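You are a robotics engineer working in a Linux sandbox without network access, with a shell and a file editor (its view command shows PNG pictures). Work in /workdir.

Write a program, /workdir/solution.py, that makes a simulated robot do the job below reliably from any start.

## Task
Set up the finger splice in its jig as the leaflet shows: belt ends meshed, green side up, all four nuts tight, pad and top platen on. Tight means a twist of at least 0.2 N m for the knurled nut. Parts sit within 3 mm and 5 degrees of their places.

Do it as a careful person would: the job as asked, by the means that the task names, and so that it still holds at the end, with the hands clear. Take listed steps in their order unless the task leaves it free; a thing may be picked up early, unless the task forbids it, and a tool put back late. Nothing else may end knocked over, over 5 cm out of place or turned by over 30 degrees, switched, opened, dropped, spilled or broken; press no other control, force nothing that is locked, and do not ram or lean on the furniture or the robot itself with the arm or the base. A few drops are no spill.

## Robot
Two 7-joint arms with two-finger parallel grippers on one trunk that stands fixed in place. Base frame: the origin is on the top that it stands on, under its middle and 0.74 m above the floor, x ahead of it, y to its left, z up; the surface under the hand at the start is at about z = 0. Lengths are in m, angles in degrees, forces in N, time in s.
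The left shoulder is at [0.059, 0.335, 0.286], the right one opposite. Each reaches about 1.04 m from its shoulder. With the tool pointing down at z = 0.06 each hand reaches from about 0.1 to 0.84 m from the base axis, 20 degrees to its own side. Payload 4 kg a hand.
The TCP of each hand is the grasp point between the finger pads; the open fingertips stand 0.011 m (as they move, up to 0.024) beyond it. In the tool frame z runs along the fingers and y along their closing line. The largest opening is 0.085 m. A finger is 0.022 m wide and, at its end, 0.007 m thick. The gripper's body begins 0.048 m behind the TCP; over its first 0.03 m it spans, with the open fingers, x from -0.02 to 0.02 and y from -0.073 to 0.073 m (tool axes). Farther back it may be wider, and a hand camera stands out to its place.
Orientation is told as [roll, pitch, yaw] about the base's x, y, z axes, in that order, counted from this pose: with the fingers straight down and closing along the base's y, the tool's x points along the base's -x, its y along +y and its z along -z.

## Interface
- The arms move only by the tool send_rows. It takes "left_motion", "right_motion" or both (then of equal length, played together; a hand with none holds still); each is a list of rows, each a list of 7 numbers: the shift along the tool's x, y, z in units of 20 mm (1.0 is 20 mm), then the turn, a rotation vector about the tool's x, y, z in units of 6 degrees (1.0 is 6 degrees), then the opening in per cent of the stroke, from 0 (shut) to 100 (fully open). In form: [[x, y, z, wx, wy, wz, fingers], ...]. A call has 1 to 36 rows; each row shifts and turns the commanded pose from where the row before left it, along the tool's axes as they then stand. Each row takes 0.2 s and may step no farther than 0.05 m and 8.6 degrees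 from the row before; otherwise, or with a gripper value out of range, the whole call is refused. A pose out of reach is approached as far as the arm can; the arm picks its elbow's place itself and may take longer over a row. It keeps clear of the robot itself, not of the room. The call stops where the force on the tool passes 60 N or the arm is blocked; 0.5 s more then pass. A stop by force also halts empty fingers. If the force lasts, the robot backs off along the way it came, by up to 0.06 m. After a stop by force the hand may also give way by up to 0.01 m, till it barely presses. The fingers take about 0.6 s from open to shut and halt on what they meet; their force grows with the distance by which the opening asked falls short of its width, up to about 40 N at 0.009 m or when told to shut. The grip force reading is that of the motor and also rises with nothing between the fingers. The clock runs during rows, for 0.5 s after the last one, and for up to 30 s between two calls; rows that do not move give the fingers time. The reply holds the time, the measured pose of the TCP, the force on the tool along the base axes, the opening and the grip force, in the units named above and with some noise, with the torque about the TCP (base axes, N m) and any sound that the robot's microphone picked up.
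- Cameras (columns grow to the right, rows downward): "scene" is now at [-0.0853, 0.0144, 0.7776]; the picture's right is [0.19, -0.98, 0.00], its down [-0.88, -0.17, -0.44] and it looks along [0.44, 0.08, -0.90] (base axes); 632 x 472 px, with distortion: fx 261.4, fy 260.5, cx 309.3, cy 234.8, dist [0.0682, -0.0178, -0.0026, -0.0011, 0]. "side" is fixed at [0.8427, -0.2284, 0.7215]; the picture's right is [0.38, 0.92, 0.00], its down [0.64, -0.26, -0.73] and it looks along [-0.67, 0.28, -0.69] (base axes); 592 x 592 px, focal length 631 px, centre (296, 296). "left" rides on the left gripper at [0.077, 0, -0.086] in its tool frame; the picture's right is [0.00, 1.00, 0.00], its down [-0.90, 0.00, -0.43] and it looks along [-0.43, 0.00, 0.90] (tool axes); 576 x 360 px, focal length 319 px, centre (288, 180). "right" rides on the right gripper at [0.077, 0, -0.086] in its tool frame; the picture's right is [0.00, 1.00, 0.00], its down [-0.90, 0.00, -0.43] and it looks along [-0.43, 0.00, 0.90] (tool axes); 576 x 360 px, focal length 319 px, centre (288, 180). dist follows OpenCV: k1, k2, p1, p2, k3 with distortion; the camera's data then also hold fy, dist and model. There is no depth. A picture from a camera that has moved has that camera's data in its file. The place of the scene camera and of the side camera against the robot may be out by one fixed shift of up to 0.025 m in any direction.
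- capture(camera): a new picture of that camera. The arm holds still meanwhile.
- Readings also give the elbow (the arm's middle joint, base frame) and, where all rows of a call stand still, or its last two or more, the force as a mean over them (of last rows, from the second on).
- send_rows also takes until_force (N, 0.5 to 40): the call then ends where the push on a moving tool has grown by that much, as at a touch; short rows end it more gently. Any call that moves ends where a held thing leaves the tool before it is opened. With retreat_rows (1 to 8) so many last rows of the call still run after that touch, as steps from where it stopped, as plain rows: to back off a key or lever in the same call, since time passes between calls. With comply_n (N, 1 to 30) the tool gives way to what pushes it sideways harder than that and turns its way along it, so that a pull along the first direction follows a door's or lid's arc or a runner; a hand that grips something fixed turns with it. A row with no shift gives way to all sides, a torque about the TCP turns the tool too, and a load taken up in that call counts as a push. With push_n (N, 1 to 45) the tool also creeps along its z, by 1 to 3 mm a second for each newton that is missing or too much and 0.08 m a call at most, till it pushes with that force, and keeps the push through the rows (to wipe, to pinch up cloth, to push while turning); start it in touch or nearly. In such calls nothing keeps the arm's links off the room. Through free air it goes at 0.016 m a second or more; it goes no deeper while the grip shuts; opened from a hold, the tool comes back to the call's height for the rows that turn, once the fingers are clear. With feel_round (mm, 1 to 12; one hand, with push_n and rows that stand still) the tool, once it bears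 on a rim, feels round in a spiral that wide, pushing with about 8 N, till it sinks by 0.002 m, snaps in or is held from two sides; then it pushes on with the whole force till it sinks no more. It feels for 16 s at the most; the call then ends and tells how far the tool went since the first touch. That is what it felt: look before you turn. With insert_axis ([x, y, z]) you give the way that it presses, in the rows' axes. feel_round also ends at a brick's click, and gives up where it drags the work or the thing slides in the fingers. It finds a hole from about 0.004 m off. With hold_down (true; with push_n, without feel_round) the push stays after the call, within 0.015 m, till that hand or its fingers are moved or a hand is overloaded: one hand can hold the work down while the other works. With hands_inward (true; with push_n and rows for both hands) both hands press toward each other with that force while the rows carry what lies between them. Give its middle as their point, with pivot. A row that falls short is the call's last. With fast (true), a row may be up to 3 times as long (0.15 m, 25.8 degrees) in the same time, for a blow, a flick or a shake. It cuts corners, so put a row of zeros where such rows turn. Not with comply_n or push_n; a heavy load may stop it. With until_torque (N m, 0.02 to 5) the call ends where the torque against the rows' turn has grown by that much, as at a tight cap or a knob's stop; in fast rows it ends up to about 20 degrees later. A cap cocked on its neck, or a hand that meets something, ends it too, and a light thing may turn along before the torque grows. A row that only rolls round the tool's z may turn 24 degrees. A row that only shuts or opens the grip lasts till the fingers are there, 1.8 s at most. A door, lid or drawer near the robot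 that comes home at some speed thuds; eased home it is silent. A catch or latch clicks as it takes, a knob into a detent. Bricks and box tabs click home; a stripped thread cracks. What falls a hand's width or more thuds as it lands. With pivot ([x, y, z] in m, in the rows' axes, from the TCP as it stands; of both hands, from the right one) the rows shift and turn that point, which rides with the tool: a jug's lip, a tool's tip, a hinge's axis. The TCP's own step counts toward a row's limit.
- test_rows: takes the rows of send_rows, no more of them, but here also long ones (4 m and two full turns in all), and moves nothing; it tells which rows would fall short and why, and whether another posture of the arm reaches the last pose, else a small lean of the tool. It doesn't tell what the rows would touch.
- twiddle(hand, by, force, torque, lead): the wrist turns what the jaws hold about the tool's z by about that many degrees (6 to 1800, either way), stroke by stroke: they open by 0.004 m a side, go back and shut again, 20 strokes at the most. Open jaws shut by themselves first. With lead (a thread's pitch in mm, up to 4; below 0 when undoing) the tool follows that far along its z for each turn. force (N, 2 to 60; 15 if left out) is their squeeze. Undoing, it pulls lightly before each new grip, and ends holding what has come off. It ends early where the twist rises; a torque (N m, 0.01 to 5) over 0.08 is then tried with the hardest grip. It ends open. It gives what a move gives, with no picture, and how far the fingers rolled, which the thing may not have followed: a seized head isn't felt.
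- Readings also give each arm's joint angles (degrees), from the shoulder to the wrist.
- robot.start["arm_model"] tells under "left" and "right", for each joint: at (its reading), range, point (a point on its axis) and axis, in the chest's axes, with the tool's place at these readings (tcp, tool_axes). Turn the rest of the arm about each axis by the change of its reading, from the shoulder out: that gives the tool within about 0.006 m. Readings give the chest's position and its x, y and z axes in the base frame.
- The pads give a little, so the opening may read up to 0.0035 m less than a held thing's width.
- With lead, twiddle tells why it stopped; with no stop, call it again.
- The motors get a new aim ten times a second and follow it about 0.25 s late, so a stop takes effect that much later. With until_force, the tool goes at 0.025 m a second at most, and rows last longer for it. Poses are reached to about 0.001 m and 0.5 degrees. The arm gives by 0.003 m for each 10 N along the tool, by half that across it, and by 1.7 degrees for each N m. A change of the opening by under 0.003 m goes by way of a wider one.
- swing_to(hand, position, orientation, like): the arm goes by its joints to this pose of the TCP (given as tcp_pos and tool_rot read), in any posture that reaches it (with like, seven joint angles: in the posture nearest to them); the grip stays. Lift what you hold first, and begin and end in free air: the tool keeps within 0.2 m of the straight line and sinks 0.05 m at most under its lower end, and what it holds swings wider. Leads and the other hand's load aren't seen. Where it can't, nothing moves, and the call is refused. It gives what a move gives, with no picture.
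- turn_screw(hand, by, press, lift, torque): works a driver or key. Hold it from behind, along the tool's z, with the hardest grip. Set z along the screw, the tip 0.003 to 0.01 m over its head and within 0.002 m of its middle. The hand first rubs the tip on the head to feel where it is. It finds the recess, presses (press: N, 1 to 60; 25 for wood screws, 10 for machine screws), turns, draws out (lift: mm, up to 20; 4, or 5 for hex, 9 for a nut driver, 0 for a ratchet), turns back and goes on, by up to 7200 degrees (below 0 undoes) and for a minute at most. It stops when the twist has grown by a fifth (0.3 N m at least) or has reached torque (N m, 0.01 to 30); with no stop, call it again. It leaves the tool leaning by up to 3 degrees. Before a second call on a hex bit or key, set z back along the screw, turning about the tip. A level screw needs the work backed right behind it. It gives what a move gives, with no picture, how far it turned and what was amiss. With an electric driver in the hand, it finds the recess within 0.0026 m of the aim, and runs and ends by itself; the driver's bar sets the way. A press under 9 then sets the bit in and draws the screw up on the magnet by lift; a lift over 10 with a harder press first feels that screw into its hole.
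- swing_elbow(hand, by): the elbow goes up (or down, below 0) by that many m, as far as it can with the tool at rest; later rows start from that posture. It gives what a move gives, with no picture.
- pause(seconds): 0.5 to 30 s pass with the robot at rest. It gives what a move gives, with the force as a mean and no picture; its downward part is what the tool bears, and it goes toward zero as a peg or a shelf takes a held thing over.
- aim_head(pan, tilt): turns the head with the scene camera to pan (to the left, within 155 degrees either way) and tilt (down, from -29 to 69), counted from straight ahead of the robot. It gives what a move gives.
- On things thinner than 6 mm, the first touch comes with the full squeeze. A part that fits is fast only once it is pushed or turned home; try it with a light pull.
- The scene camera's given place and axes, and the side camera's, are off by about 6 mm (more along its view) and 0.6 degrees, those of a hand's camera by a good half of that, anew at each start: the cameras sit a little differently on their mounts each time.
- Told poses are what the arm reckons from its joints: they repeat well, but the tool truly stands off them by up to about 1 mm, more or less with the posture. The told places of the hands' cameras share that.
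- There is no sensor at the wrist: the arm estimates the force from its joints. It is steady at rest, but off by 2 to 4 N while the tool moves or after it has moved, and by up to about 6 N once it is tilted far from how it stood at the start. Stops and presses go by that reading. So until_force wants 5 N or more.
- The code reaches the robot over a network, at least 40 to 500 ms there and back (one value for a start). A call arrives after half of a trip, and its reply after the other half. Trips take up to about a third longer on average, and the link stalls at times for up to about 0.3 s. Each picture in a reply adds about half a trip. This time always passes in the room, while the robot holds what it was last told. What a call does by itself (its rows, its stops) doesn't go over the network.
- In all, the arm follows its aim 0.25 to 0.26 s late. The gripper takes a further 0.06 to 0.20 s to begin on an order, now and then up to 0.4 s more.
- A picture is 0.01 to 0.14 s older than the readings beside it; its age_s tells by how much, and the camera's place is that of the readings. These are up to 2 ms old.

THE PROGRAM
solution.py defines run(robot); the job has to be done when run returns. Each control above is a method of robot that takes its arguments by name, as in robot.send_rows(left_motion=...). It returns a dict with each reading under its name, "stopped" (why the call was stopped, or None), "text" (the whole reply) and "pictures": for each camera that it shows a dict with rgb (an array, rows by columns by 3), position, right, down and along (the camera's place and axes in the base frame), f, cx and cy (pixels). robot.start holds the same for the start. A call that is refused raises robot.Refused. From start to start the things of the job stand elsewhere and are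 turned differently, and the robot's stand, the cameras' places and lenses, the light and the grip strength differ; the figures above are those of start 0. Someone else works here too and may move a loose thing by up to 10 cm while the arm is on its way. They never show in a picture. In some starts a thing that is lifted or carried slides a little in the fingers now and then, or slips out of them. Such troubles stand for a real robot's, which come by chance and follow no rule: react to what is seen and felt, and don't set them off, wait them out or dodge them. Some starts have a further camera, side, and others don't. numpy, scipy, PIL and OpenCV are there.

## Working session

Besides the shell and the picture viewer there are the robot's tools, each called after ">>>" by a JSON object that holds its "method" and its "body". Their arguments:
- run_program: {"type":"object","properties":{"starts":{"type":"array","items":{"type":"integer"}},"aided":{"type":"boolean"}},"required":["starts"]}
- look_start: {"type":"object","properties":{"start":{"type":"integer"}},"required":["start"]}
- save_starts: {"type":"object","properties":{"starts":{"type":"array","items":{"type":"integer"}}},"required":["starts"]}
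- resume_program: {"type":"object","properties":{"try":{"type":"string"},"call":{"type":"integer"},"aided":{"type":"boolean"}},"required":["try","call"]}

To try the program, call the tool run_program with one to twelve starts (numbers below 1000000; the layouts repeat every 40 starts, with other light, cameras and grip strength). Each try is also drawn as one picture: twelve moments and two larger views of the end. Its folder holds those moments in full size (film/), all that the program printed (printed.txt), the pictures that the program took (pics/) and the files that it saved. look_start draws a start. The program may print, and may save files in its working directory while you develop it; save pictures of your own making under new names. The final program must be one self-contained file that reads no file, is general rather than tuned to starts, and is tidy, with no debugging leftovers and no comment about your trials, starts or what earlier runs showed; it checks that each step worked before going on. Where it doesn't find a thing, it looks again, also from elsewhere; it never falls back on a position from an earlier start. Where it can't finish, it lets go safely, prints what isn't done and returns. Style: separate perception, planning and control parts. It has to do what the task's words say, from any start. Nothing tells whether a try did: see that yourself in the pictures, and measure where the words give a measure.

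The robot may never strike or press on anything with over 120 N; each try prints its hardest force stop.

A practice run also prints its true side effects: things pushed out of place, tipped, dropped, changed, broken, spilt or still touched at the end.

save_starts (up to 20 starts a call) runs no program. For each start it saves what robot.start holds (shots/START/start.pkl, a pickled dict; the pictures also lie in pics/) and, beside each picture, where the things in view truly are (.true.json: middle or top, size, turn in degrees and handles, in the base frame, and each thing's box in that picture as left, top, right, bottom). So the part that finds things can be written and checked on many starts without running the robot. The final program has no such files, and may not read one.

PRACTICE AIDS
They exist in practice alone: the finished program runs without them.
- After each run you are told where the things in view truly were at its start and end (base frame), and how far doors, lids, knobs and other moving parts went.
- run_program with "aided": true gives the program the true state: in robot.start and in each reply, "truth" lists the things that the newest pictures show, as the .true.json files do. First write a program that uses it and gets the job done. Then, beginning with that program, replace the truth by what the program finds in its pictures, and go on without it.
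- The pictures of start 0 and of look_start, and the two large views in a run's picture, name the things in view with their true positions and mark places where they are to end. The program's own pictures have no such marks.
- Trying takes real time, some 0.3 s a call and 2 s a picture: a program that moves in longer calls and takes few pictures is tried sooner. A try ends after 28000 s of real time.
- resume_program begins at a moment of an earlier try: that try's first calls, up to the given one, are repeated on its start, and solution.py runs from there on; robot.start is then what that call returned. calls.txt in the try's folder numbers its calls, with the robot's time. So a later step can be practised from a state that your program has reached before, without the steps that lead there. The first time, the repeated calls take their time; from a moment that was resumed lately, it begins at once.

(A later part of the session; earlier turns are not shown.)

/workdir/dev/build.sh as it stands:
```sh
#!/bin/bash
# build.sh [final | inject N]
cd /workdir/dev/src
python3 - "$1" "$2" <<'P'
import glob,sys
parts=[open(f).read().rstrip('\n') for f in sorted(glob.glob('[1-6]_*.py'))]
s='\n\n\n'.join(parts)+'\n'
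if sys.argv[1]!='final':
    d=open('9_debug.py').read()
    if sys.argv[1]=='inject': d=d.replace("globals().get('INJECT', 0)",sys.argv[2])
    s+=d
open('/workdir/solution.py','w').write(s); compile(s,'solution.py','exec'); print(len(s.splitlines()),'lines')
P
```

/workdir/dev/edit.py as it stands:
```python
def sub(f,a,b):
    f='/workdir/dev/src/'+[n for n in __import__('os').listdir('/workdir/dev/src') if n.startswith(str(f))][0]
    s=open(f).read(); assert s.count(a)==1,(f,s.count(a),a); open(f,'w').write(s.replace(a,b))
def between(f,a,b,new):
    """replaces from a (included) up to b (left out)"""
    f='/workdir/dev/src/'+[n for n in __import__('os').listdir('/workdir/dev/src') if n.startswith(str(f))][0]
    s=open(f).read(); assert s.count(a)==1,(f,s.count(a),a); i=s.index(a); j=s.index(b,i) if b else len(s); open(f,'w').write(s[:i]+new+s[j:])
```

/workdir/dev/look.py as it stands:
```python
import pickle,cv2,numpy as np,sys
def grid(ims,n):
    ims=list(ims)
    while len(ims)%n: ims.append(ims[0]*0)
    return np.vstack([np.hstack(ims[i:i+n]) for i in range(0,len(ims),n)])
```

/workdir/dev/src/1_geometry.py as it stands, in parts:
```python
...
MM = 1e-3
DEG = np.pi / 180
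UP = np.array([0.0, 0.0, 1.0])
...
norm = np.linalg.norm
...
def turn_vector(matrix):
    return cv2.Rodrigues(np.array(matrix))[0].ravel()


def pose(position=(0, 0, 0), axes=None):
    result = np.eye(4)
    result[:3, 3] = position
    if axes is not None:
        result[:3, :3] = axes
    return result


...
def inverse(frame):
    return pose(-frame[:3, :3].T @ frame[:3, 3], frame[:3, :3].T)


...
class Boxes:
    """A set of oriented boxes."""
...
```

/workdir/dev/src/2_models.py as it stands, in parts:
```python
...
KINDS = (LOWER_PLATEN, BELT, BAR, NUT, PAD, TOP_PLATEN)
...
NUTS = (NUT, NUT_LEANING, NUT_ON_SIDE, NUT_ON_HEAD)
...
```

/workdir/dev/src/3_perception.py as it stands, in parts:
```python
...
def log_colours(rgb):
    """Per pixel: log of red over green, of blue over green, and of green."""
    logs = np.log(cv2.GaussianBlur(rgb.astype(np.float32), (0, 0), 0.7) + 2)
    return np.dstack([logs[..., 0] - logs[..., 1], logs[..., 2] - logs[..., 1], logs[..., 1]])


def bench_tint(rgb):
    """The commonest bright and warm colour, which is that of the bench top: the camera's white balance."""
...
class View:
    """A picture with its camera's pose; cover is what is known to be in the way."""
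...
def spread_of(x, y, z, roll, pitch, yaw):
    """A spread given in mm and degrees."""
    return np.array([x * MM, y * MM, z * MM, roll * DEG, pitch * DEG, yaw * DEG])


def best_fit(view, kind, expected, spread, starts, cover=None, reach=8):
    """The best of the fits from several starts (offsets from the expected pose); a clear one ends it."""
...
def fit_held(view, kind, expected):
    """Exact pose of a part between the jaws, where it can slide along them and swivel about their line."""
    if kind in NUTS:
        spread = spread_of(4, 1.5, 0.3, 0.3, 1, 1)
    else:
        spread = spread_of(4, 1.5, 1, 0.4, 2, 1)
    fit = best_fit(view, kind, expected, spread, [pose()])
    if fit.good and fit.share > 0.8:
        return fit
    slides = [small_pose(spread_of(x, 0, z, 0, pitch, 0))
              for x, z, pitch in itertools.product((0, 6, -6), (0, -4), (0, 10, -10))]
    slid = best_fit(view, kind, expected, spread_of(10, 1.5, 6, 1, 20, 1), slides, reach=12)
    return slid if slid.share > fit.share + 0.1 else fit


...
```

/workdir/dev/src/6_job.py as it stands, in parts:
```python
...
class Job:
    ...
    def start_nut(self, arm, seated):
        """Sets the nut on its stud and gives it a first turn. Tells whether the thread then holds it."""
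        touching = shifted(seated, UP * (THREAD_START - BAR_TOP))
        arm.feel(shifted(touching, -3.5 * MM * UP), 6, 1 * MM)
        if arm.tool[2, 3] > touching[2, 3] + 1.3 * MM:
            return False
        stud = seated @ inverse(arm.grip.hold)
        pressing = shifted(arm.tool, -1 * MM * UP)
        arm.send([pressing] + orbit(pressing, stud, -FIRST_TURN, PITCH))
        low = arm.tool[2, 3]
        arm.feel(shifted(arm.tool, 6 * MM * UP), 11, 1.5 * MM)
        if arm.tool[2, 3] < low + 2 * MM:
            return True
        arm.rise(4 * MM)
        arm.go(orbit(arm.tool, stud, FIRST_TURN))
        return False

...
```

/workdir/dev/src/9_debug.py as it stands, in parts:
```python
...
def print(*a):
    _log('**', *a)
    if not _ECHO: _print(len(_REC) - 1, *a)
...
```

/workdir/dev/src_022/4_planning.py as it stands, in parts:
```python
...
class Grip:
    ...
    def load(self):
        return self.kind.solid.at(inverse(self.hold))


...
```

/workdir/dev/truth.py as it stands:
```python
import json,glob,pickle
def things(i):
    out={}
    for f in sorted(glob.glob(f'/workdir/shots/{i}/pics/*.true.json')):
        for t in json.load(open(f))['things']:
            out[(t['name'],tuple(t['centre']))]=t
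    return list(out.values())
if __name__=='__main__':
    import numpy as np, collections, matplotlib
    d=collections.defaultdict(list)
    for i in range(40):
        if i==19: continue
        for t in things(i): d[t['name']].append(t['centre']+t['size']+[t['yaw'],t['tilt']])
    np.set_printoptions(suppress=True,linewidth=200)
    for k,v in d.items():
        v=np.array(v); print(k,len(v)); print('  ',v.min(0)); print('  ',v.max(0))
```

```bash
cd /workdir/dev; cat src/2_models.py src/5_control.py; cat stress.py collect.py
```

```text
# ======================================================================================================
# Models of the parts, the jig and the gripper
# ======================================================================================================

def rectangle(length, width):
    return np.array([(-1, -1), (1, -1), (1, 1), (-1, 1)]) * (length, width) * MM / 2


def circle(radius, count):
    angles = np.arange(count) * 2 * np.pi / count
    return radius * np.column_stack([np.cos(angles), np.sin(angles)])


@dataclass(frozen=True, eq=False)
class Kind:
    """A kind of part. Its frame lies under its middle, x along its length; the jaws close along y."""
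    name: str
    colour: str
    outline: np.ndarray             # counter-clockwise
    height: float
    width: float
    solid: Boxes
    holes: tuple = ()               # their places along x
    bore: float = 7.2 * MM
    waist: float = 0.0              # height at which the outline begins
    sides_alike: bool = True        # whether the sides have the colour of the top
    symmetry: int = 2               # turns about z that look alike; 0 for a round part
    stand: float = 0.0              # height of the stand that it is kept on
    tip_height: float = 2 * MM      # of the fingertips over its foot when it is held
    grip_places: tuple = (0.0,)     # along x, the best first
    spare_places: tuple = ()        # further ones, with which the fingers do not fit into the jig
    squeeze: float = 1.0            # share of the full grip
    tip: float = 0.0                # angle by which a nut has toppled about y

    @property
    def middle(self):
        return UP * (self.waist + self.height) / 2

    @cached_property
    def rim(self):
        """Points all round the foot of the outline, about 3 mm apart."""
        return np.vstack([np.linspace(start, end, max(1, int(norm(end - start) / (3 * MM))), endpoint=False)
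                          for start, end in zip(self.outline, np.roll(self.outline, -1, 0))]) @ np.eye(2, 3)

    @cached_property
    def faces(self):
        """The corners of each face of the outline's prism."""
        low, high = (np.insert(self.outline, 2, z, 1) for z in (self.waist, self.height))
        sides = np.stack([low, np.roll(low, 1, 0), np.roll(high, 1, 0), high], 1)
        return [high, *sides] if self.sides_alike else [high]


PLATE_GRIPS = (0.0, 12 * MM, -12 * MM, 24 * MM, -24 * MM)
KNOB = Boxes.spanning((-12, 12, -12, 12, 12, 38))
LOWER_PLATEN = Kind('lower platen', 'brown', rectangle(86, 56), 10 * MM, 56 * MM,
                    Boxes.spanning((-43, 43, -28, 28, 0, 10)), (-32 * MM, 32 * MM), grip_places=PLATE_GRIPS)
BELT = Kind('belt end', 'green',
            np.array([(-80.1, -20.1), (79.4, -20.1), (39.6, -6.7), (79.3, 6.7), (39.5, 20.1), (-80.1, 20.1)]) * MM,
            5.6 * MM, 40 * MM, Boxes.spanning((-79.5, 79.5, -20, 20, 0, 5)), waist=3.8 * MM, symmetry=1,
            stand=14 * MM, tip_height=-0.7 * MM, grip_places=(25 * MM,),
            spare_places=(0.0, 15 * MM, -20 * MM, -40 * MM, -60 * MM))
BAR = Kind('clamp bar', 'yellow', rectangle(96, 20), 10 * MM, 20 * MM,
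           Boxes.spanning((-48, 48, -10, 10, 0, 10)), (-35 * MM, 35 * MM),
           grip_places=(0.0, 10 * MM, -10 * MM, 20 * MM, -20 * MM, 34 * MM, -34 * MM))
NUT = Kind('nut', 'yellow', circle(12.6 * MM, 24), 16 * MM, 25.3 * MM,
           Boxes.spanning((-12, 12, -12, 12, 0, 16)), bore=6.4 * MM, waist=6 * MM, symmetry=0, tip_height=5 * MM)
PAD = Kind('pad', 'red', rectangle(86, 56), 5 * MM, 56 * MM, Boxes.spanning((-43, 43, -28, 28, 0, 5)),
           (-32 * MM, 32 * MM), stand=12 * MM, tip_height=0.4 * MM, grip_places=PLATE_GRIPS, squeeze=0.5)
TOP_PLATEN = Kind('top platen', 'metal', rectangle(86, 56), 12 * MM, 56 * MM,
                  Boxes.spanning((-43, 43, -28, 28, 0, 12)) + KNOB, (-32 * MM, 32 * MM), sides_alike=False,
                  grip_places=PLATE_GRIPS)
KNOB_HEAD = replace(TOP_PLATEN, width=24 * MM, symmetry=0, tip_height=25 * MM)
KINDS = (LOWER_PLATEN, BELT, BAR, NUT, PAD, TOP_PLATEN)

# A nut that has fallen may rest on its hub and rim, on its side or on its head.
NUT_HUB, NUT_HEAD = np.array([(7, 0, 6), (12.5, 6, 16)]) * MM       # radius, from z, to z
NUT_LEANING, NUT_ON_SIDE, NUT_ON_HEAD = (replace(NUT, tip=tip * DEG, symmetry=int(tip < 180), waist=0.0,
                                                 height=height * MM) for tip, height in ((46, 25), (90, 25), (180, 16)))
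NUTS = (NUT, NUT_LEANING, NUT_ON_SIDE, NUT_ON_HEAD)


def nut_at_rest(kind):
    """The pose of the nut itself in its kind's frame, which is level and lies under the middle of its head."""
    tipped = pose(axes=turn((0, kind.tip, 0)))
    corners = [(radius, 0, z) for radius, *heights in (NUT_HUB, NUT_HEAD) for z in heights]
    return shifted(tipped, (-NUT_HEAD[1:].mean() * np.sin(kind.tip), 0, -apply(tipped, corners)[:, 2].min()))


# The jig's frame lies under its middle, x along the belt.
SIGNS = (1, -1)
JIG_BASE = Boxes.spanning((-150, 150, -55, 55, 0, 10))
JIG_BEDS = Boxes.spanning(*[(52 * s, 104 * s, -45, 45, 10, 20) for s in SIGNS])
JIG_POSTS = Boxes.spanning(
    *[(75 * s, 81 * s, 32 * t, 38 * t, 20, 41) for s in SIGNS for t in SIGNS],          # studs
    *[(-3, 3, 29 * t, 35 * t, 10, 49) for t in SIGNS])                                  # pins
JIG_FITTINGS = JIG_POSTS + Boxes.spanning(
    *[(52 * s, 104 * s, 20.6 * t, 27 * t, 20, 24) for s in SIGNS for t in SIGNS],       # channel walls
    *[(142.3 * s, 150 * s, -12, 12, 10, 27) for s in SIGNS])                            # end stops
JIG = JIG_BASE + JIG_BEDS + JIG_FITTINGS
PIN_TOP, STUD_TOP, BAR_TOP, STOP_TOP, CHANNEL_TOP = np.array([49, 41, 35, 27, 24]) * MM
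JIG_LEVELS = tuple(np.array([10, 20, 25, 35]) * MM)     # on which a part that falls may come to lie
THREAD_START = 39.5 * MM            # a nut's foot when it rests on a stud's chamfer
PITCH = 1 * MM
FIRST_TURN = 285 * DEG
KNURL_TOOTH = 15 * DEG
NUT_FRICTION = 9 * MM               # the twist at which the fingers slip on a nut, for each newton of grip
NUT_STIFFNESS = 0.01 / DEG          # by how much a seated nut's twist grows as it turns

BENCH = Boxes.spanning((-1000, 2000, -2000, 2000, -200, 0))

# The leaflet's frame lies under the middle of its lower edge; the sheet leans back along x.
SHEET = pose((0, 0, 3 * MM), turn((0, -62 * DEG, 0)))
LEAFLET = Boxes.spanning((0, 297, -210, 210, -40, 0)).at(SHEET) + Boxes.spanning((60, 195, -200, 200, 0, 110))
TRUNK = Boxes.post(0, 0, 48 * MM, 60 * MM) + Boxes.spanning((-70, 55, -32, 32, 60, 135), (-110, 15, -22, 22, 135, 850))

FULL_OPENING, HALF_FINGER = 85 * MM, 11 * MM
WRIST = np.array([0, 0, -310]) * MM


def finger_reach(opening):
    """How far the fingertips stand beyond the TCP; they swing on a link."""
    return np.sqrt(0.0571 ** 2 - (opening / 2 - 0.0049) ** 2) - 0.0323


def fingers(opening):
    """The fingers and their links in the tool frame."""
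    y, z = opening / 2 / MM, finger_reach(opening) / MM
    pieces = ((11, 8, 12, 0), (11, 15, 38, 12), (16, 30, 75, 38))
    return Boxes.spanning(*[(-x, x, y * s, (y + thick) * s, z - back, z - front)
                            for x, thick, back, front in pieces for s in SIGNS])


def gripper(opening):
    body = Boxes.spanning((-20, 20, -73, 73, -78, -48), (-42, 42, -45, 45, -150, -70),
                          (40, 102, -47, 47, -128, -76), (-46, 46, -46, 46, -350, -150))
    return fingers(opening) + body


@dataclass(eq=False)
class Part:
    """A loose part, as far as it is known."""
    kind: Kind
    pose: np.ndarray
    blur: float = 0.0               # how far off the pose may be

    @property
    def solid(self):
        return self.kind.solid.at(self.pose)

    @property
    def middle(self):
        return apply(self.pose, self.kind.middle)

    @property
    def askew(self):
        """Whether it leans on something, as after a fall."""
        return slope_of(self.pose) > 5 * DEG


@dataclass(eq=False)
class Seat:
    """A part's place in the jig."""
    kind: Kind
    pose: np.ndarray                # in the jig's frame
    entry: float                    # height at which the part's foot first meets the jig
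    way_in: tuple = ()              # poses that it passes on its way in, in the seat's frame
    filled: bool = False
    done: bool = False


def nose_down(back):
    """A belt end that is tilted about the tips of its teeth, and drawn back."""
    tips = pose((BELT.outline[:, 0].max(), 0, 0))
    return shifted(tips @ pose(axes=turn((0, 4 * DEG, 0))) @ inverse(tips), (-back, 0, 0.8 * MM))


def jig_seats():
    """All seats, in the leaflet's order. The second belt end slides its teeth between those of the first."""
    across = 90 * DEG
    return [Seat(LOWER_PLATEN, level_pose(0, 0, 10 * MM, across), PIN_TOP),
            Seat(BELT, level_pose(60.3 * MM, 0, 20 * MM, np.pi), CHANNEL_TOP, (nose_down(0),)),
            Seat(BELT, level_pose(-60 * MM, 0, 20 * MM, 0), STOP_TOP, (nose_down(5 * MM), nose_down(0))),
            *[Seat(BAR, level_pose(78 * MM * s, 0, 25 * MM, across), STUD_TOP) for s in SIGNS],
            *[Seat(NUT, level_pose(78 * MM * s, 35 * MM * t, BAR_TOP, 0), STUD_TOP)
              for s in SIGNS for t in SIGNS],
            Seat(PAD, level_pose(0, 0, 25 * MM, across), PIN_TOP),
            Seat(TOP_PLATEN, level_pose(0, 0, 30 * MM, across), PIN_TOP)]


def like_poses(kind, frame, round_steps=12):
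    """The poses in which a part looks the same."""
    count = kind.symmetry or round_steps
    return [frame @ level_pose(0, 0, 0, 2 * np.pi * k / count) for k in range(count)]


def nearest_like(symmetry, frame, wanted):
    """The look-alike of frame that is turned most like wanted."""
    step = 2 * np.pi / symmetry
    return frame @ level_pose(0, 0, 0, round(yaw_of(inverse(frame) @ wanted) / step) * step)
# ======================================================================================================
# Control
# ======================================================================================================

ROWS_PER_CALL = 36
PARKED_JOINTS = [-65, 19, 0, 79, 0, 82, 0]


class Trouble(Exception):
    """A step did not work."""


class GivingUp(Exception):
    """A step did not work, though it was tried in all the ways there are."""


class Arm:
    """One arm with its gripper and its camera. Each move starts from the measured pose."""

    def __init__(self, robot, side):
        self.robot, self.side = robot, side
        start = robot.start
        self.chain = Chain(start['arm_model'][side], pose(start['chest position'], np.transpose(start['chest axes'])))
        self.read(start)
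        self.mount = inverse(self.tool) @ told_camera(start['pictures'][side])
        self.jaws = FULL_OPENING    # the opening asked
        self.grip = None            # how it holds a part
        self.least_width = 0.0      # under which the part is gone
        self.parked = False
        self.tint = None

    def read(self, reply):
        angles = reply[f'{self.side}_tool_rot']
        axes = Rotation.from_euler('xyz', angles, degrees=True).as_matrix() @ POINTING_DOWN
        self.tool = pose(reply[f'{self.side}_tcp_pos'], axes)
        self.joints = np.radians(reply[f'{self.side}_joint angles'])
        self.width, self.grip_force = reply[f'{self.side}_width'], reply[f'{self.side}_grip_force']
        return reply

    @property
    def body(self):
        hand = gripper(self.width)
        return hand + self.grip.load if self.grip else hand

    @property
    def load_pose(self):
        return self.tool @ inverse(self.grip.hold)

    def look(self):
        picture = self.robot.capture(camera=self.side)['pictures'][self.side]
        return View(picture, self.tool @ self.mount, self.tint, fingers(self.width).grown(2 * MM).at(self.tool))

    def rows(self, path, opening):
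        steps = [inverse(here) @ there for here, there in zip([self.tool] + path, path)]
        percent = float(np.clip(100 * opening / FULL_OPENING, 0, 100))
        return [[*map(float, step[:3, 3] / (20 * MM)), *map(float, turn_vector(step[:3, :3]) / (6 * DEG)), percent]
                for step in steps]

    def can_go(self, path, opening):
        """Whether the robot itself finds the path in reach and clear of its own body."""
        sparse = path[::-1][::1 + len(path) // ROWS_PER_CALL][::-1]
        try:
            reply = self.robot.test_rows(**{f'{self.side}_motion': self.rows(sparse, opening)})
        except self.robot.Refused:
            return False
        return 'fall short' not in reply['text']

    def send(self, path, **options):
        """Runs a path; gives why it was stopped, or None."""
        self.parked = False
        rows = self.rows(path, self.jaws)
        for first in range(0, len(rows), ROWS_PER_CALL):
            motion = {f'{self.side}_motion': rows[first:first + ROWS_PER_CALL]}
            stopped = self.read(self.robot.send_rows(**motion, **options))['stopped']
            if self.grip and (self.width < self.least_width or 'left the tool' in (stopped or '')):
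                name, self.grip = self.grip.kind.name, None
                raise Trouble(f'the {name} slipped out of the {self.side} hand')
            if stopped:
                return stopped
        return None

    def go(self, *legs):
        for leg in legs:
            stopped = self.send(leg + leg[-1:])
            distance, angle = gap(self.tool, leg[-1])
            if stopped or distance > 12 * MM or angle > 4 * DEG:
                raise Trouble(f'the {self.side} arm did not get where it was sent')

    def error(self, target):
        """How far the tool is from a pose, in units of what the arm can hold."""
        x, y, z = (target - self.tool)[:3, 3]
        return max(np.hypot(x, y) / (0.45 * MM), abs(z) / (0.8 * MM), gap(self.tool, target)[1] / (0.5 * DEG))

    def settle(self, target, tolerance=1.0):
        """Goes a short way to a pose, and takes out what is left of the error."""
        for _ in range(3):
            if self.error(target) < tolerance:
                return
            self.go(line(self.tool, target, 20 * MM))

    def feel(self, target, force, step=5 * MM):
        """Goes toward a pose until it touches something; tells whether it did."""
        return bool(self.send(line(self.tool, target, step) + [target], until_force=force))

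    def rise(self, height):
        self.go(line(self.tool, shifted(self.tool, UP * height)))

    def set_jaws(self, opening):
        self.grip = None
        if abs(opening - self.jaws) > 0.5 * MM:
            self.jaws = opening
            self.send([self.tool] * 3)

    def shut(self, grip):
        """Shuts the jaws on a part; tells whether they hold something of its width."""
        kind = grip.kind
        self.set_jaws(0.0 if kind.squeeze == 1 else grip.placing.width - kind.squeeze * 9 * MM)
        least = min(kind.height, grip.span) if grip.span else kind.width
        if least - 4 * MM < self.width < max(grip.width, kind.width) + 2 * MM:
            self.grip = grip
            self.least_width = max(min(self.width, least) - 3.5 * MM, (min(self.width, least) + self.jaws) / 2)
        return self.grip is not None

    def release(self):
        width = max(self.width, self.grip.width) if self.grip else self.width
        self.set_jaws(min(width + 2 * RELEASE_PLAY + 1 * MM, FULL_OPENING))

    def raise_elbow(self):
        """Brings the elbow back to the top of its circle, from where the arm turns farthest both ways."""
        if abs(self.joints[[2, 4]]).max() > 25 * DEG:
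            with contextlib.suppress(self.robot.Refused):
                self.read(self.robot.swing_elbow(hand=self.side, by=0.3))

    def swing_to_parked(self):
        angles = Rotation.from_matrix(self.chain.parked[:3, :3] @ POINTING_DOWN).as_euler('xyz', degrees=True)
        self.read(self.robot.swing_to(hand=self.side, position=self.chain.parked[:3, 3].tolist(),
                                      orientation=angles.tolist(), like=PARKED_JOINTS))

    def twiddle(self, angle):
        """Runs a nut clockwise by up to angle with a light grip; tells whether it met resistance."""
        reply = self.robot.twiddle(hand=self.side, by=float(angle / DEG), force=15, torque=0.08, lead=PITCH / MM)
        self.read(reply)
        self.jaws = self.width
        return bool(reply['stopped'])

    def wrench(self, nut, angle):
        """Gives a nut one stroke clockwise with the hardest grip, and goes back open. Gives the grip's force."""
        self.set_jaws(0.0)
        force = self.grip_force
        if abs(self.width - NUT.width) > 2 * MM:
            raise Trouble('the fingers did not shut on the nut')
        self.go(orbit(self.tool, nut, -angle, PITCH))
        self.set_jaws(NUT.width + 13 * MM)
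        self.go(orbit(self.tool, nut, angle))
        return force
"""stress.py RUN VARIANT... : perception calls on changed pictures"""
from lib import *
import collections
VAR=dict(same=(None,0,0,0,0),hot=(300,0,0,0,0),hotter=(330,0,0,0,0),dark=(125,0,0,0,0),red=(215,.32,-.26,0,0),redhot=(260,.25,-.26,0,0),blue=(215,-.1,0,0,0),bluehot=(280,-.05,-.05,0,0),green=(200,-.08,-.3,0,0),pink=(200,.22,-.03,0,0),blur=(None,0,0,1.0,0),grain=(None,0,0,0,5))
KS={(k.name,round(float(k.tip),3)):k for k in KINDS+NUTS}
def check(run,variant,verbose=True,only=None):
    calls=pickle.load(open(f'calls_{run}.pkl','rb')); level,r,b,blur,grain=VAR[variant]; gains={}; tints={}; rng=np.random.default_rng(0)
    load=lambda p:cv2.imread(p['file'])[:,:,::-1]
    side=lambda p:p['file'].split('_')[-1][:-4]
    pics=collections.defaultdict(list)
    for c in calls:
        for a in c[2]:
            if isinstance(a,tuple) and a[0]=='View' and a[1]['file'] not in [q['file'] for q in pics[side(a[1])]]: pics[side(a[1])].append(a[1])
    for s,ps in pics.items():
        t=bench_tint(load(ps[0])); lv=[]
        for p in ps[::1+len(ps)//12]:
            c=log_colours(load(p)); m=(abs(c[...,:2]-t)<.04).all(2)&(c[...,2]>4)
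            if m.sum()>3000: lv.append(np.exp(np.percentile(c[...,2][m],70)))
        g=level/np.percentile(lv,85) if level else 1.
        gains[s]=g*np.exp([r-t[0],0,b-t[1]]) if r or b else g*np.ones(3)
    def changed(p):
        im=load(p).astype(np.float32)*gains[side(p)]
        if blur: im=cv2.GaussianBlur(im,(0,0),blur)
        if grain: im=im+rng.normal(0,grain,im.shape)
        return np.clip(im,0,255).round().astype(np.uint8)
    for s in pics: tints[s]=None if s=='scene' else bench_tint(changed(pics[s][0]))
    cache={}
    def real(x):
        if isinstance(x,list): return [real(y) for y in x]
        if not(isinstance(x,tuple) and x and isinstance(x[0],str)): return x
        n=x[0]
        if n=='Kind': return KS[x[1:]]
        if n=='Boxes': return Boxes(*x[1:])
        if n=='Part': return Part(real(x[1]),x[2],x[3])
        if n=='Seat': return Seat(real(x[1]),x[2],0)
        if n=='Fit': return Fit(*x[1:])
        if n=='View':
            key=(x[1]['file'],x[2].tobytes())
            if key not in cache: cache.clear(); cache[key]=View(dict(x[1],rgb=changed(x[1])),x[2],tints[side(x[1])],real(x[3]))
            return cache[key]
        if n=='World':
            w=World(); w.jig,w.leaflet=x[1:3]; w.parts=real(x[4]); w.mislaid=real(x[5])
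            for s,f in zip(w.seats,x[3]): s.filled=f
            return w
    bad=[]; errs=collections.defaultdict(list); bb=[0,0]
    for n,name,A,K,res in calls:
        if only and n not in only: continue
        A=real(A); K={k:real(v) for k,v in K.items()}; res=real(res)
        got=(getattr(World,name) if name in('note','exact') else globals()[name])(*A,**K)
        if only: check.last=(A,got,res)
        if name=='note':
            got=A[0].parts
            for p in res:
                m=[q for q in got if q.kind is p.kind and norm(q.middle-p.middle)<(20*MM if p.blur or q.blur else 1.5*MM)]
                near=norm((p.middle-A[2])[:2])<.03
                if (near or A[3]>.5) and(not m or(not p.blur and m[0].blur)): bad.append(f'{n}:note-{p.kind.name[:5]}{"" if not m else "~"}{"" if near else "(far)"}')
            for q in got:
                if not any(q.kind.name==p.kind.name and norm(q.middle-p.middle)<25*MM for p in res): bad.append(f'{n}:note+{q.kind.name[:5]}')
        elif name=='bare_bench': bb[0]+=res.all(); bb[1]+=got.all()
        elif name=='lies_true':
            if res!=got: bad.append(f'{n}:lies({A[1].kind.name[:5]})')
        elif name in('find_jig','find_leaflet'):
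            if res is not None and(got is None or gap(got,nearest_like(2,res,got))[0]>12*MM): bad.append(f'{n}:{name}')
        elif name=='exact':
            if res and not got: bad.append(f'{n}:exact({res.kind.name[:5]})')
            elif res: errs[name].append((norm(res.middle-got.middle)/MM,n))
        elif res.good:
            if not got.good or(name=='fit_jig' and K.get('reach')==12 and got.share<=.8<res.share): bad.append(f'{n}:{name}({got.share:.2f})')
            else: errs[name].append((norm((res.pose-got.pose)[:3,3])/MM,n))
    print(run,variant,'bare',bb[0],bb[1],' '.join(f'{k} {np.median([e[0] for e in v]):.2f}/{max(v)[0]:.2f}@{max(v)[1]}' for k,v in errs.items()),'| BAD',len(bad),' '.join(bad[:22]),flush=True)
if __name__=='__main__' and len(sys.argv)>2:
    for v in sys.argv[2:]: check(sys.argv[1],v)
"""collect.py RUN... : perception calls of recorded tries -> calls_RUN.pkl"""
import sys,pickle,replay,numpy as np,traceback
def plain(x):
    n=type(x).__name__
    if n=='Kind': return ('Kind',x.name,round(float(x.tip),3))
    if n=='Boxes': return ('Boxes',x.centre,x.axes,x.half)
    if n=='Part': return ('Part',plain(x.kind),x.pose.copy(),x.blur)
    if n=='Seat': return ('Seat',plain(x.kind),x.pose)
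    if n=='Fit': return ('Fit',x.pose,x.share,x.count)
    if n=='View': return ('View',{k:v for k,v in x.picture.items() if k!='rgb'},x.camera,plain(x.cover))
    if n=='World': return ('World',x.jig,x.leaflet,[s.filled for s in x.seats],[plain(p) for p in x.parts],x.mislaid and plain(x.mislaid))
    if isinstance(x,list): return [plain(y) for y in x]
    return x
for run in sys.argv[1:]:
    G={'__name__':'__main__'}; exec(compile(open(f'/workdir/runs/{run}/solution.py').read().split('# ---- development only')[0],'sol','exec'),G)
    R=replay.Replay(run); out=[]; depth=[0]
    def hook(owner,name):
        f=owner[name] if isinstance(owner,dict) else getattr(owner,name)
        def g(*a,**k):
            top=not depth[0]; A=[plain(x) for x in a] if top else None; K={q:plain(v) for q,v in k.items()}; depth[0]+=1
            try: r=f(*a,**k)
            finally: depth[0]-=1
            if top: out.append((R.n,name,A,K,plain(a[0].parts) if name=='note' else plain(r)))
            return r
        if isinstance(owner,dict): owner[name]=g
        else: setattr(owner,name,g)
    for n in('find_jig','find_leaflet','fit_jig','fit_held','lies_true','best_fit','bare_bench'): hook(G,n)
    for n in('note','exact'): hook(G['World'],n)
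    try: G['Job'](R).do()
    except (replay.Done,G['Trouble'],G['GivingUp']) as e: print(e)
    print(run,R.n,len(out)); pickle.dump(out,open(f'/workdir/dev/calls_{run}.pkl','wb'))
```

```bash
cd /workdir/dev; cat > t_held.py <<'E'
from lib import *
import collections
KS={(k.name,round(float(k.tip),3)):k for k in KINDS+NUTS}
for run in sys.argv[1:]:
    calls=pickle.load(open(f'calls_{run}.pkl','rb')); tints={}
    for n,name,A,K,res in calls:
        for a in A:
            if isinstance(a,tuple) and a[0]=='View':
                s=a[1]['file'].split('_')[-1]
                if s not in tints: tints[s]=bench_tint(cv2.imread(a[1]['file'])[:,:,::-1])
        if name!='fit_held' or A[1][1]!='nut': continue
        x=A[0]; v=View(dict(x[1],rgb=cv2.imread(x[1]['file'])[:,:,::-1].copy()),x[2],tints[x[1]['file'].split('_')[-1]],Boxes(*x[3][1:]))
        kind=KS[A[1][1:]]; exp=A[2]
        def d(f):
            o=inverse(exp)@f.pose
            return f'{f.share:.2f}/{f.count:3d} x{o[0,3]/MM:5.1f} z{o[2,3]/MM:5.1f} p{turn_vector(o[:3,:3])[1]/DEG:5.1f}'
        a=best_fit(v,kind,exp,spread_of(4,1.5,.3,.3,1,1),[pose()])
        b=best_fit(v,kind,exp,spread_of(4,1.5,3,.3,10,1),[pose(),pose(-3*MM*UP)])
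        c=best_fit(v,kind,exp,spread_of(4,1.5,3,.3,1,1),[pose(),pose(-3*MM*UP)])
        print(run[-2:],n,'|',d(a),'|',d(b),'|',d(c))
E
python3 - 022_start15 022_start37 < t_held.py
```

```text
15 178 | 1.00/ 38 x  0.1 z  0.0 p  0.0 | 1.00/ 39 x  0.8 z  1.3 p -1.1 | 1.00/ 39 x  0.6 z  1.2 p -0.2
15 183 | 0.97/ 39 x  0.2 z  0.0 p -0.3 | 0.97/ 38 x  0.9 z  0.8 p -2.1 | 0.97/ 39 x  0.4 z  0.7 p -0.4
15 185 | 0.97/ 39 x  0.0 z  0.0 p -0.2 | 1.00/ 40 x  0.7 z  0.8 p -1.6 | 1.00/ 40 x  0.3 z  0.6 p -0.2
15 214 | 1.00/ 40 x  0.7 z  0.0 p -0.2 | 1.00/ 40 x  0.8 z -0.6 p -1.7 | 1.00/ 40 x  0.6 z -0.4 p -0.4
15 219 | 1.00/ 40 x  0.0 z  0.0 p -0.1 | 1.00/ 40 x  0.3 z -0.6 p -2.4 | 1.00/ 40 x -0.1 z -0.4 p -0.3
15 221 | 1.00/ 39 x  0.1 z  0.0 p -0.3 | 1.00/ 40 x  0.6 z -0.3 p -2.7 | 1.00/ 39 x -0.2 z -0.7 p -0.4
15 226 | 0.92/ 36 x  0.3 z -0.0 p -0.3 | 0.97/ 39 x  0.8 z -0.4 p -3.0 | 1.00/ 40 x  0.2 z -0.3 p -0.4
15 231 | 0.85/ 33 x  0.2 z  0.0 p -0.2 | 0.93/ 37 x  1.1 z -0.3 p -4.6 | 0.85/ 33 x  0.1 z -0.1 p -0.2
15 234 | 0.85/ 33 x  0.0 z -0.0 p -0.2 | 0.95/ 38 x  1.0 z -0.2 p -4.4 | 0.87/ 34 x -0.4 z -0.8 p -0.3
15 238 | 0.80/ 32 x  0.4 z  0.0 p -0.1 | 0.88/ 35 x  1.6 z -0.2 p -5.8 | 0.68/ 27 x -1.0 z -2.1 p -0.2
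15 241 | 0.80/ 32 x  0.0 z  0.0 p -0.1 | 0.90/ 36 x  1.3 z -0.2 p -5.9 | 0.70/ 28 x -1.1 z -1.9 p -0.2
15 247 | 0.82/ 31 x  0.8 z -0.0 p -0.1 | 0.97/ 39 x  1.9 z -0.5 p -5.5 | 0.85/ 33 x -0.1 z -1.6 p -0.2
15 250 | 0.87/ 33 x  0.0 z -0.0 p -0.2 | 0.97/ 39 x  1.4 z  0.1 p -5.4 | 0.87/ 34 x -0.8 z -1.4 p -0.3
15 258 | 0.79/ 31 x  1.9 z -0.1 p -0.1 | 0.95/ 37 x  1.1 z -2.6 p -2.2 | 0.92/ 35 x  0.6 z -2.7 p -0.2
15 277 | 0.97/ 37 x -0.2 z  0.0 p -0.5 | 0.97/ 37 x  0.5 z  0.4 p -2.1 | 0.97/ 37 x  0.1 z  0.6 p -0.4
15 282 | 0.92/ 35 x  1.1 z -0.1 p -0.2 | 0.95/ 36 x  1.0 z -0.9 p -2.1 | 0.97/ 37 x  0.5 z -1.0 p -0.4
15 285 | 0.97/ 37 x  0.1 z -0.0 p -0.5 | 0.97/ 37 x  0.3 z -0.5 p -2.3 | 0.97/ 37 x -0.4 z -0.8 p -0.7
15 288 | 0.89/ 34 x  0.4 z -0.0 p -0.4 | 0.89/ 34 x  0.8 z -0.2 p -2.6 | 0.89/ 34 x -0.3 z -1.0 p -0.5
15 294 | 0.74/ 28 x  0.6 z -0.0 p -0.1 | 0.92/ 35 x  1.7 z -0.9 p -7.6 | 0.76/ 29 x -1.0 z -1.9 p -0.3
15 298 | 1.00/ 38 x  0.2 z -0.0 p -0.5 | 0.97/ 37 x  0.7 z  0.3 p -1.2 | 1.00/ 38 x -0.1 z -0.3 p -0.4
15 301 | 0.87/ 33 x  0.0 z -0.0 p -0.4 | 0.97/ 36 x  0.7 z -0.2 p -3.8 | 0.92/ 35 x -0.6 z -0.7 p -0.5
15 305 | 0.82/ 31 x  0.4 z -0.0 p -0.3 | 0.97/ 37 x  1.0 z -0.5 p -4.8 | 0.84/ 32 x -0.5 z -0.9 p -0.3
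15 311 | 0.82/ 31 x  0.0 z -0.0 p -0.4 | 0.97/ 37 x  0.7 z -0.4 p -4.3 | 0.89/ 34 x -0.9 z -0.9 p -0.4
15 315 | 0.79/ 30 x  0.2 z -0.0 p -0.2 | 0.97/ 39 x  1.5 z -0.2 p -6.6 | 0.74/ 28 x -1.6 z -1.7 p -0.4
15 318 | 0.97/ 39 x -0.1 z -0.0 p  0.1 | 0.97/ 39 x -0.1 z -0.0 p  0.1 | 0.97/ 39 x -0.1 z -0.0 p  0.1
15 372 | 1.00/ 40 x -0.0 z  0.0 p -0.6 | 1.00/ 40 x  0.5 z  0.3 p -1.9 | 1.00/ 40 x  0.2 z  0.3 p -0.5
15 377 | 0.93/ 37 x  0.0 z -0.0 p -0.4 | 0.93/ 37 x  0.3 z -0.0 p -1.5 | 0.93/ 37 x -0.0 z -0.1 p -0.4
15 380 | 0.93/ 37 x  0.1 z -0.0 p -0.4 | 0.93/ 37 x  0.5 z  0.3 p -1.1 | 0.93/ 37 x -0.0 z -0.2 p -0.3
15 409 | 0.93/ 37 x  0.3 z  0.0 p  0.1 | 0.93/ 37 x -0.3 z  1.3 p  1.2 | 0.93/ 37 x  0.0 z  1.0 p  0.2
15 416 | 1.00/ 40 x  0.0 z -0.0 p  0.0 | 1.00/ 40 x -0.4 z  1.3 p  0.5 | 1.00/ 39 x -0.3 z  1.1 p  0.1
15 419 | 0.85/ 34 x  0.0 z -0.0 p  0.0 | 0.82/ 33 x  0.4 z -0.9 p -0.6 | 0.85/ 34 x  0.2 z -0.9 p -0.1
37 192 | 0.97/ 39 x  0.5 z  0.0 p -0.1 | 0.97/ 39 x  0.9 z  1.2 p -1.0 | 0.97/ 39 x  0.7 z  1.0 p -0.1
37 197 | 0.97/ 39 x  0.0 z  0.0 p -0.2 | 0.97/ 39 x  0.5 z  1.0 p -1.4 | 0.97/ 39 x  0.1 z  0.8 p -0.2
37 200 | 0.90/ 36 x  0.0 z  0.0 p -0.2 | 0.90/ 36 x  0.4 z  0.5 p -1.0 | 0.93/ 37 x  0.1 z  0.3 p -0.2
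37 226 | 0.97/ 39 x  0.5 z  0.0 p -0.5 | 0.97/ 39 x  1.8 z  1.3 p -2.1 | 0.93/ 37 x  1.5 z  1.5 p -0.3
37 231 | 0.84/ 32 x  2.0 z -0.0 p  0.0 | 1.00/ 40 x  1.6 z -1.9 p -3.4 | 0.85/ 34 x  1.4 z -0.9 p -0.0
37 234 | 0.79/ 30 x  0.2 z -0.0 p -0.2 | 0.93/ 37 x  0.2 z -1.5 p -4.3 | 0.76/ 29 x -0.2 z -0.5 p -0.2
37 236 | 0.76/ 29 x  0.3 z -0.0 p -0.2 | 0.92/ 35 x  1.5 z -0.1 p -4.5 | 0.76/ 29 x -0.1 z -0.5 p -0.2
37 239 | 1.00/ 38 x -0.0 z -0.0 p -0.0 | 1.00/ 38 x -0.2 z -0.2 p  0.0 | 1.00/ 38 x -0.2 z -0.2 p  0.0
37 245 | 0.85/ 33 x  0.6 z -0.0 p -0.1 | 1.00/ 38 x  1.0 z -0.4 p -2.8 | 0.95/ 36 x -0.2 z -0.9 p -0.4
37 249 | 0.74/ 28 x  0.1 z -0.0 p -0.3 | 0.92/ 33 x  0.8 z -0.5 p -4.4 | 0.74/ 28 x -0.2 z -0.4 p -0.3
37 253 | 0.87/ 33 x  0.3 z  0.0 p -0.4 | 1.00/ 38 x  0.9 z -0.0 p -3.0 | 0.84/ 32 x  0.5 z  0.2 p -0.4
37 305 | 0.95/ 36 x  0.3 z  0.0 p -0.3 | 0.97/ 37 x  0.9 z  0.0 p -2.4 | 0.95/ 36 x  0.5 z  0.3 p -0.3
37 310 | 0.95/ 36 x  0.2 z -0.0 p -0.7 | 0.95/ 36 x  0.6 z  0.1 p -2.1 | 0.95/ 36 x  0.0 z -0.2 p -0.7
37 313 | 0.97/ 37 x  0.1 z -0.0 p -0.4 | 0.97/ 37 x  0.6 z  0.4 p -1.2 | 0.97/ 37 x  0.1 z  0.0 p -0.4
37 350 | 0.80/ 32 x  0.4 z  0.0 p -0.2 | 0.90/ 35 x  6.8 z -2.7 p-19.1 | 0.80/ 32 x -0.8 z  2.6 p -0.0
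37 353 | 0.97/ 38 x -0.0 z -0.0 p  0.0 | 0.95/ 37 x -0.1 z -0.7 p  0.6 | 0.95/ 37 x -0.0 z -0.5 p  0.1
37 384 | 1.00/ 40 x  0.7 z  0.0 p -0.4 | 0.97/ 39 x  1.2 z  0.1 p -2.0 | 1.00/ 40 x  0.9 z  0.4 p -0.3
37 389 | 0.97/ 39 x  0.1 z  0.0 p -0.3 | 1.00/ 40 x  0.5 z -0.2 p -2.1 | 0.97/ 39 x  0.2 z  0.2 p -0.3
37 391 | 0.97/ 39 x  0.1 z  0.0 p -0.4 | 0.97/ 39 x  0.8 z  0.3 p -2.1 | 0.97/ 39 x  0.1 z  0.0 p -0.4
```

```bash
cd /workdir/dev; python3 - <<'E'
from edit import *
sub(3,'''    if kind in NUTS:
        spread = spread_of(4, 1.5, 0.3, 0.3, 1, 1)
    else:
        spread = spread_of(4, 1.5, 1, 0.4, 2, 1)
    fit = best_fit(view, kind, expected, spread, [pose()])
    if fit.good and fit.share > 0.8:
        return fit
''','''    if kind in NUTS:
        spread, doubt = spread_of(4, 1.5, 0.3, 0.3, 1, 1), 0.14
    else:
        spread, doubt = spread_of(4, 1.5, 1, 0.4, 2, 1), 0.2
    fit = best_fit(view, kind, expected, spread, [pose()])
    if fit.good and fit.share > 1 - doubt:
        return fit
''')
sub(3,'''    return slid if slid.share > fit.share + 0.1 else fit''','''    return slid if slid.share > fit.share + doubt / 2 else fit''')
sub(6,'''touching[2, 3] + 1.3 * MM:''','''touching[2, 3] + 2.6 * MM:''')
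E
./build.sh; cat > t_held2.py <<'E'
from lib import *
KS={(k.name,round(float(k.tip),3)):k for k in KINDS+NUTS}
for run in sys.argv[1:]:
    calls=pickle.load(open(f'calls_{run}.pkl','rb')); tints={}; out=[]
    for n,name,A,K,res in calls:
        for a in A:
            if isinstance(a,tuple) and a[0]=='View':
                s=a[1]['file'].split('_')[-1]
                if s not in tints: tints[s]=bench_tint(cv2.imread(a[1]['file'])[:,:,::-1])
        if name!='fit_held' or A[1][1]!='nut': continue
        x=A[0]; v=View(dict(x[1],rgb=cv2.imread(x[1]['file'])[:,:,::-1].copy()),x[2],tints[x[1]['file'].split('_')[-1]],Boxes(*x[3][1:]))
        kind=KS[A[1][1:]]; exp=A[2]; f=fit_held(v,kind,exp); o=inverse(exp)@f.pose
        if norm((f.pose-res[1])[:3,3])>.1*MM or f.share<.86: print(run[-2:],n,f'{res[2]:.2f} -> {f.share:.2f}/{f.count:3d} x{o[0,3]/MM:5.1f} z{o[2,3]/MM:5.1f} p{turn_vector(o[:3,:3])[1]/DEG:5.1f}')
E
python3 - 022_start{15,30,36,37,38,39} < t_held2.py
```

```text
2376 lines
15 231 0.85 -> 0.95/ 38 x  1.2 z -0.2 p -4.7
15 234 0.85 -> 0.95/ 38 x  1.1 z -0.1 p -4.6
15 238 0.80 -> 0.90/ 36 x  1.3 z -0.7 p -5.7
15 241 0.80 -> 0.90/ 36 x  1.5 z  0.0 p -6.2
15 247 0.82 -> 0.97/ 39 x  2.0 z -0.3 p -5.7
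15 305 0.82 -> 0.97/ 37 x  1.1 z -0.5 p -4.9
15 311 0.82 -> 0.97/ 37 x  0.7 z -0.4 p -4.4
15 419 0.85 -> 0.85/ 34 x  0.0 z -0.0 p  0.0
36 334 0.85 -> 0.85/ 33 x -0.0 z -0.0 p  0.1
37 231 0.84 -> 1.00/ 40 x  1.6 z -2.0 p -3.4
37 245 0.85 -> 1.00/ 38 x  1.0 z -0.4 p -2.9
38 309 0.72 -> 0.79/ 30 x  3.1 z -2.0 p-11.2
```

```bash
cd /workdir/dev; (timeout 560 python3 - 022_start30 same hot hotter red redhot blue < stress.py > /tmp/s1.txt 2>&1 &  timeout 560 python3 - 022_start38 dark bluehot green pink blur grain < stress.py > /tmp/s2.txt 2>&1; wait); cat /tmp/s1.txt /tmp/s2.txt
```

```text
022_start30 same bare 0 0 fit_jig 0.00/0.13@329 exact 0.00/0.04@206 fit_held 0.00/0.03@296 best_fit 0.00/0.02@314 | BAD 0 
022_start30 hot bare 0 0 exact 0.03/0.60@63 fit_held 0.06/0.61@68 best_fit 0.04/0.19@233 fit_jig 0.38/1.31@228 | BAD 54 7:find_jig 7:find_leaflet 10:find_jig 10:fit_jig(0.39) 13:fit_jig(0.42) 16:fit_jig(0.41) 19:fit_jig(0.26) 25:find_jig 25:fit_jig(0.30) 28:fit_jig(0.34) 31:fit_jig(0.29) 34:fit_jig(0.42) 49:fit_jig(0.25) 51:fit_jig(0.21) 56:fit_jig(0.25) 71:fit_jig(0.53) 74:fit_jig(0.51) 79:fit_jig(0.37) 94:fit_jig(0.53) 98:fit_jig(0.49) 107:fit_jig(0.40) 122:fit_jig(0.28)
022_start30 hotter bare 0 0 exact 0.05/0.84@63 fit_held 0.12/1.24@211 best_fit 0.06/0.32@233 fit_jig 0.34/1.32@228 | BAD 56 7:find_jig 7:find_leaflet 10:find_jig 10:fit_jig(0.35) 13:fit_jig(0.41) 16:fit_jig(0.37) 19:fit_jig(0.24) 25:find_jig 25:fit_jig(0.30) 28:fit_jig(0.31) 31:fit_jig(0.26) 34:fit_jig(0.40) 49:fit_jig(0.17) 51:fit_jig(0.16) 56:fit_jig(0.19) 71:fit_jig(0.50) 74:fit_jig(0.47) 79:fit_jig(0.34) 94:fit_jig(0.48) 98:fit_jig(0.49) 107:fit_jig(0.34) 122:fit_jig(0.25)
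022_start30 red bare 0 0 fit_jig 0.03/0.15@71 exact 0.02/0.57@63 fit_held 0.06/1.33@68 best_fit 0.04/0.10@233 | BAD 4 34:note-nut(far) 136:note-clamp 253:note-nut 287:note-nut
022_start30 redhot bare 0 0 fit_jig 0.06/0.39@223 exact 0.04/1.01@63 fit_held 0.09/3.10@68 best_fit 0.06/0.15@311 | BAD 13 34:note-lower(far) 34:note-belt (far) 34:note-nut(far) 37:note-lower 41:exact(lower) 46:fit_held(0.29) 49:fit_held(0.10) 51:fit_held(0.28) 56:lies(lower) 136:note-clamp 202:note-nut 253:note-nut 287:note-nut
022_start30 blue bare 0 0 exact 0.01/0.22@86 fit_held 0.03/0.71@71 fit_jig 0.02/0.50@223 best_fit 0.00/0.05@314 | BAD 14 10:find_jig 10:fit_jig(0.40) 13:fit_jig(0.46) 16:fit_jig(0.57) 19:fit_jig(0.43) 25:fit_jig(0.59) 28:fit_jig(0.74) 31:fit_jig(0.47) 34:fit_jig(0.63) 49:fit_jig(0.34) 56:fit_jig(0.32) 71:fit_jig(0.60) 382:exact(top p) 387:fit_held(0.34)
022_start38 dark bare 56 56 fit_jig 0.00/0.01@367 exact 0.02/0.06@261 fit_held 0.01/2.91@312 best_fit 0.01/0.05@362 | BAD 0 
022_start38 bluehot bare 56 58 exact 0.02/0.39@66 fit_held 0.04/4.47@309 fit_jig 0.11/0.37@225 best_fit 0.02/0.10@369 | BAD 49 9:find_jig 9:find_leaflet 12:find_jig 12:fit_jig(0.41) 15:fit_jig(0.33) 18:fit_jig(0.31) 21:fit_jig(0.31) 26:find_jig 26:fit_jig(0.41) 29:fit_jig(0.42) 32:fit_jig(0.43) 35:fit_jig(0.30) 35:note-top p(far) 53:fit_jig(0.29) 55:fit_jig(0.21) 59:fit_jig(0.30) 74:fit_jig(0.45) 77:fit_jig(0.43) 87:fit_jig(0.32) 103:fit_jig(0.52) 106:fit_jig(0.49) 115:fit_jig(0.38)
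022_start38 green bare 56 56 fit_jig 0.00/0.01@160 exact 0.00/2.43@66 fit_held 0.01/4.17@309 best_fit 0.00/0.01@362 | BAD 0 
022_start38 pink bare 56 56 fit_jig 0.00/0.03@26 exact 0.00/0.59@66 fit_held 0.01/0.74@71 best_fit 0.00/0.05@349 | BAD 1 12:fit_jig(0.58)
022_start38 blur bare 56 56 fit_jig 0.04/0.17@336 exact 0.03/0.08@66 fit_held 0.07/1.89@312 best_fit 0.06/0.17@222 | BAD 0 
022_start38 grain bare 56 54 fit_jig 0.01/0.09@371 exact 0.02/0.29@94 fit_held 0.03/4.25@309 best_fit 0.01/0.04@234 | BAD 0 
```

```bash
cd /workdir/dev; ls shots | wc -l; ls /workdir/shots 2>/dev/null | wc -l; python3 - <<'E'
from lib import *
import glob
rows=[]
for d in sorted(glob.glob('/workdir/shots/*')):
    try: s=pickle.load(open(d+'/start.pkl','rb'))
    except Exception as e: continue
    for cam in('scene','left','right'):
        im=np.asarray(s['pictures'][cam]['rgb']); t=bench_tint(im); c=log_colours(im); m=(abs(c[...,:2]-t)<.04).all(2)&(c[...,2]>4)
        px=im[m]; 
        rows.append((d.split('/')[-1],cam,*t,*np.percentile(px,70,axis=0),(px.max(1)>=254).mean(),m.mean()))
print(len(rows))
a=np.array([r[2:] for r in rows],float)
for q in(0,1,5,25,50,75,95,99,100): print(q,np.round(np.percentile(a,q,axis=0),2))
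for i in np.argsort(-a[:,3])[:14]: print(rows[i][:2],np.round(a[i],2))
print('bluest')
for i in np.argsort(a[:,0]-a[:,1])[:10]: print(rows[i][:2],np.round(a[i],2))
print('reddest')
for i in np.argsort(-(a[:,0]-a[:,1]))[:6]: print(rows[i][:2],np.round(a[i],2))
E
```

```text
0
119
357
0 [ -0.03  -0.26 172.   161.   130.     0.     0.16]
1 [ -0.01  -0.24 178.56 163.56 136.56   0.     0.19]
5 [  0.02  -0.22 187.   173.   144.     0.     0.21]
25 [  0.06  -0.18 205.   189.   159.     0.     0.3 ]
50 [  0.08  -0.16 221.   202.   171.     0.     0.41]
75 [  0.11  -0.14 234.   215.   185.     0.     0.5 ]
95 [  0.14  -0.1  254.   235.   207.     0.39   0.58]
99 [  0.16  -0.08 255.   254.44 228.44   0.87   0.64]
100 [  0.3   -0.06 255.   255.   238.     0.98   0.67]
('21', 'right') [  0.    -0.1  255.   255.   235.     0.95   0.36]
('21', 'scene') [  0.    -0.1  255.   255.   233.     0.87   0.18]
('10', 'left') [  0.    -0.14 255.   255.   225.     0.88   0.22]
('1037', 'left') [  0.    -0.08 255.   255.   238.     0.83   0.33]
('10', 'right') [  0.01  -0.16 255.   254.   217.     0.89   0.36]
('1078', 'left') [  0.02  -0.1  255.   252.   228.     0.46   0.41]
('1050', 'scene') [  0.03  -0.15 255.   250.   216.     0.83   0.17]
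('39', 'scene') [ -0.01  -0.08 243.   247.   229.     0.07   0.33]
('1003', 'scene') [  0.02  -0.16 247.   244.   208.     0.     0.26]
('1030', 'right') [  0.05  -0.23 255.   244.   194.     0.98   0.41]
('1069', 'left') [  0.06  -0.16 255.   243.   207.     0.58   0.45]
('33', 'right') [  0.05  -0.15 255.   243.   210.     0.5    0.56]
('8', 'scene') [  0.06  -0.13 255.   242.   213.     0.46   0.21]
('1017', 'left') [  0.05  -0.11 254.   242.   217.     0.39   0.34]
bluest
('30', 'left') [ -0.03  -0.07 172.   178.   166.     0.     0.36]
('4', 'right') [ -0.02  -0.07 188.   193.   180.     0.     0.37]
('39', 'scene') [ -0.01  -0.08 243.   247.   229.     0.07   0.33]
('29', 'scene') [ -0.01  -0.08 224.   227.   209.     0.     0.28]
('1037', 'left') [  0.    -0.08 255.   255.   238.     0.83   0.33]
('21', 'right') [  0.    -0.1  255.   255.   235.     0.95   0.36]
('11', 'left') [ -0.01  -0.11 228.   230.   206.     0.     0.45]
('9', 'right') [  0.02  -0.08 217.   213.   197.     0.     0.55]
('21', 'scene') [  0.    -0.1  255.   255.   233.     0.87   0.18]
('1009', 'left') [  0.05  -0.06 187.   177.   167.     0.     0.44]
reddest
('34', 'right') [  0.3   -0.24 242.   178.   140.     0.01   0.51]
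('1041', 'left') [  0.16  -0.26 254.   218.   168.     0.37   0.37]
('1072', 'scene') [  0.19  -0.23 236.   194.   154.     0.     0.31]
('32', 'left') [  0.16  -0.24 229.   195.   154.     0.     0.39]
('1', 'right') [  0.13  -0.25 254.   222.   172.     0.32   0.57]
('1074', 'right') [  0.16  -0.22 255.   219.   176.     0.54   0.42]ls: cannot access 'shots': No such file or directory
```

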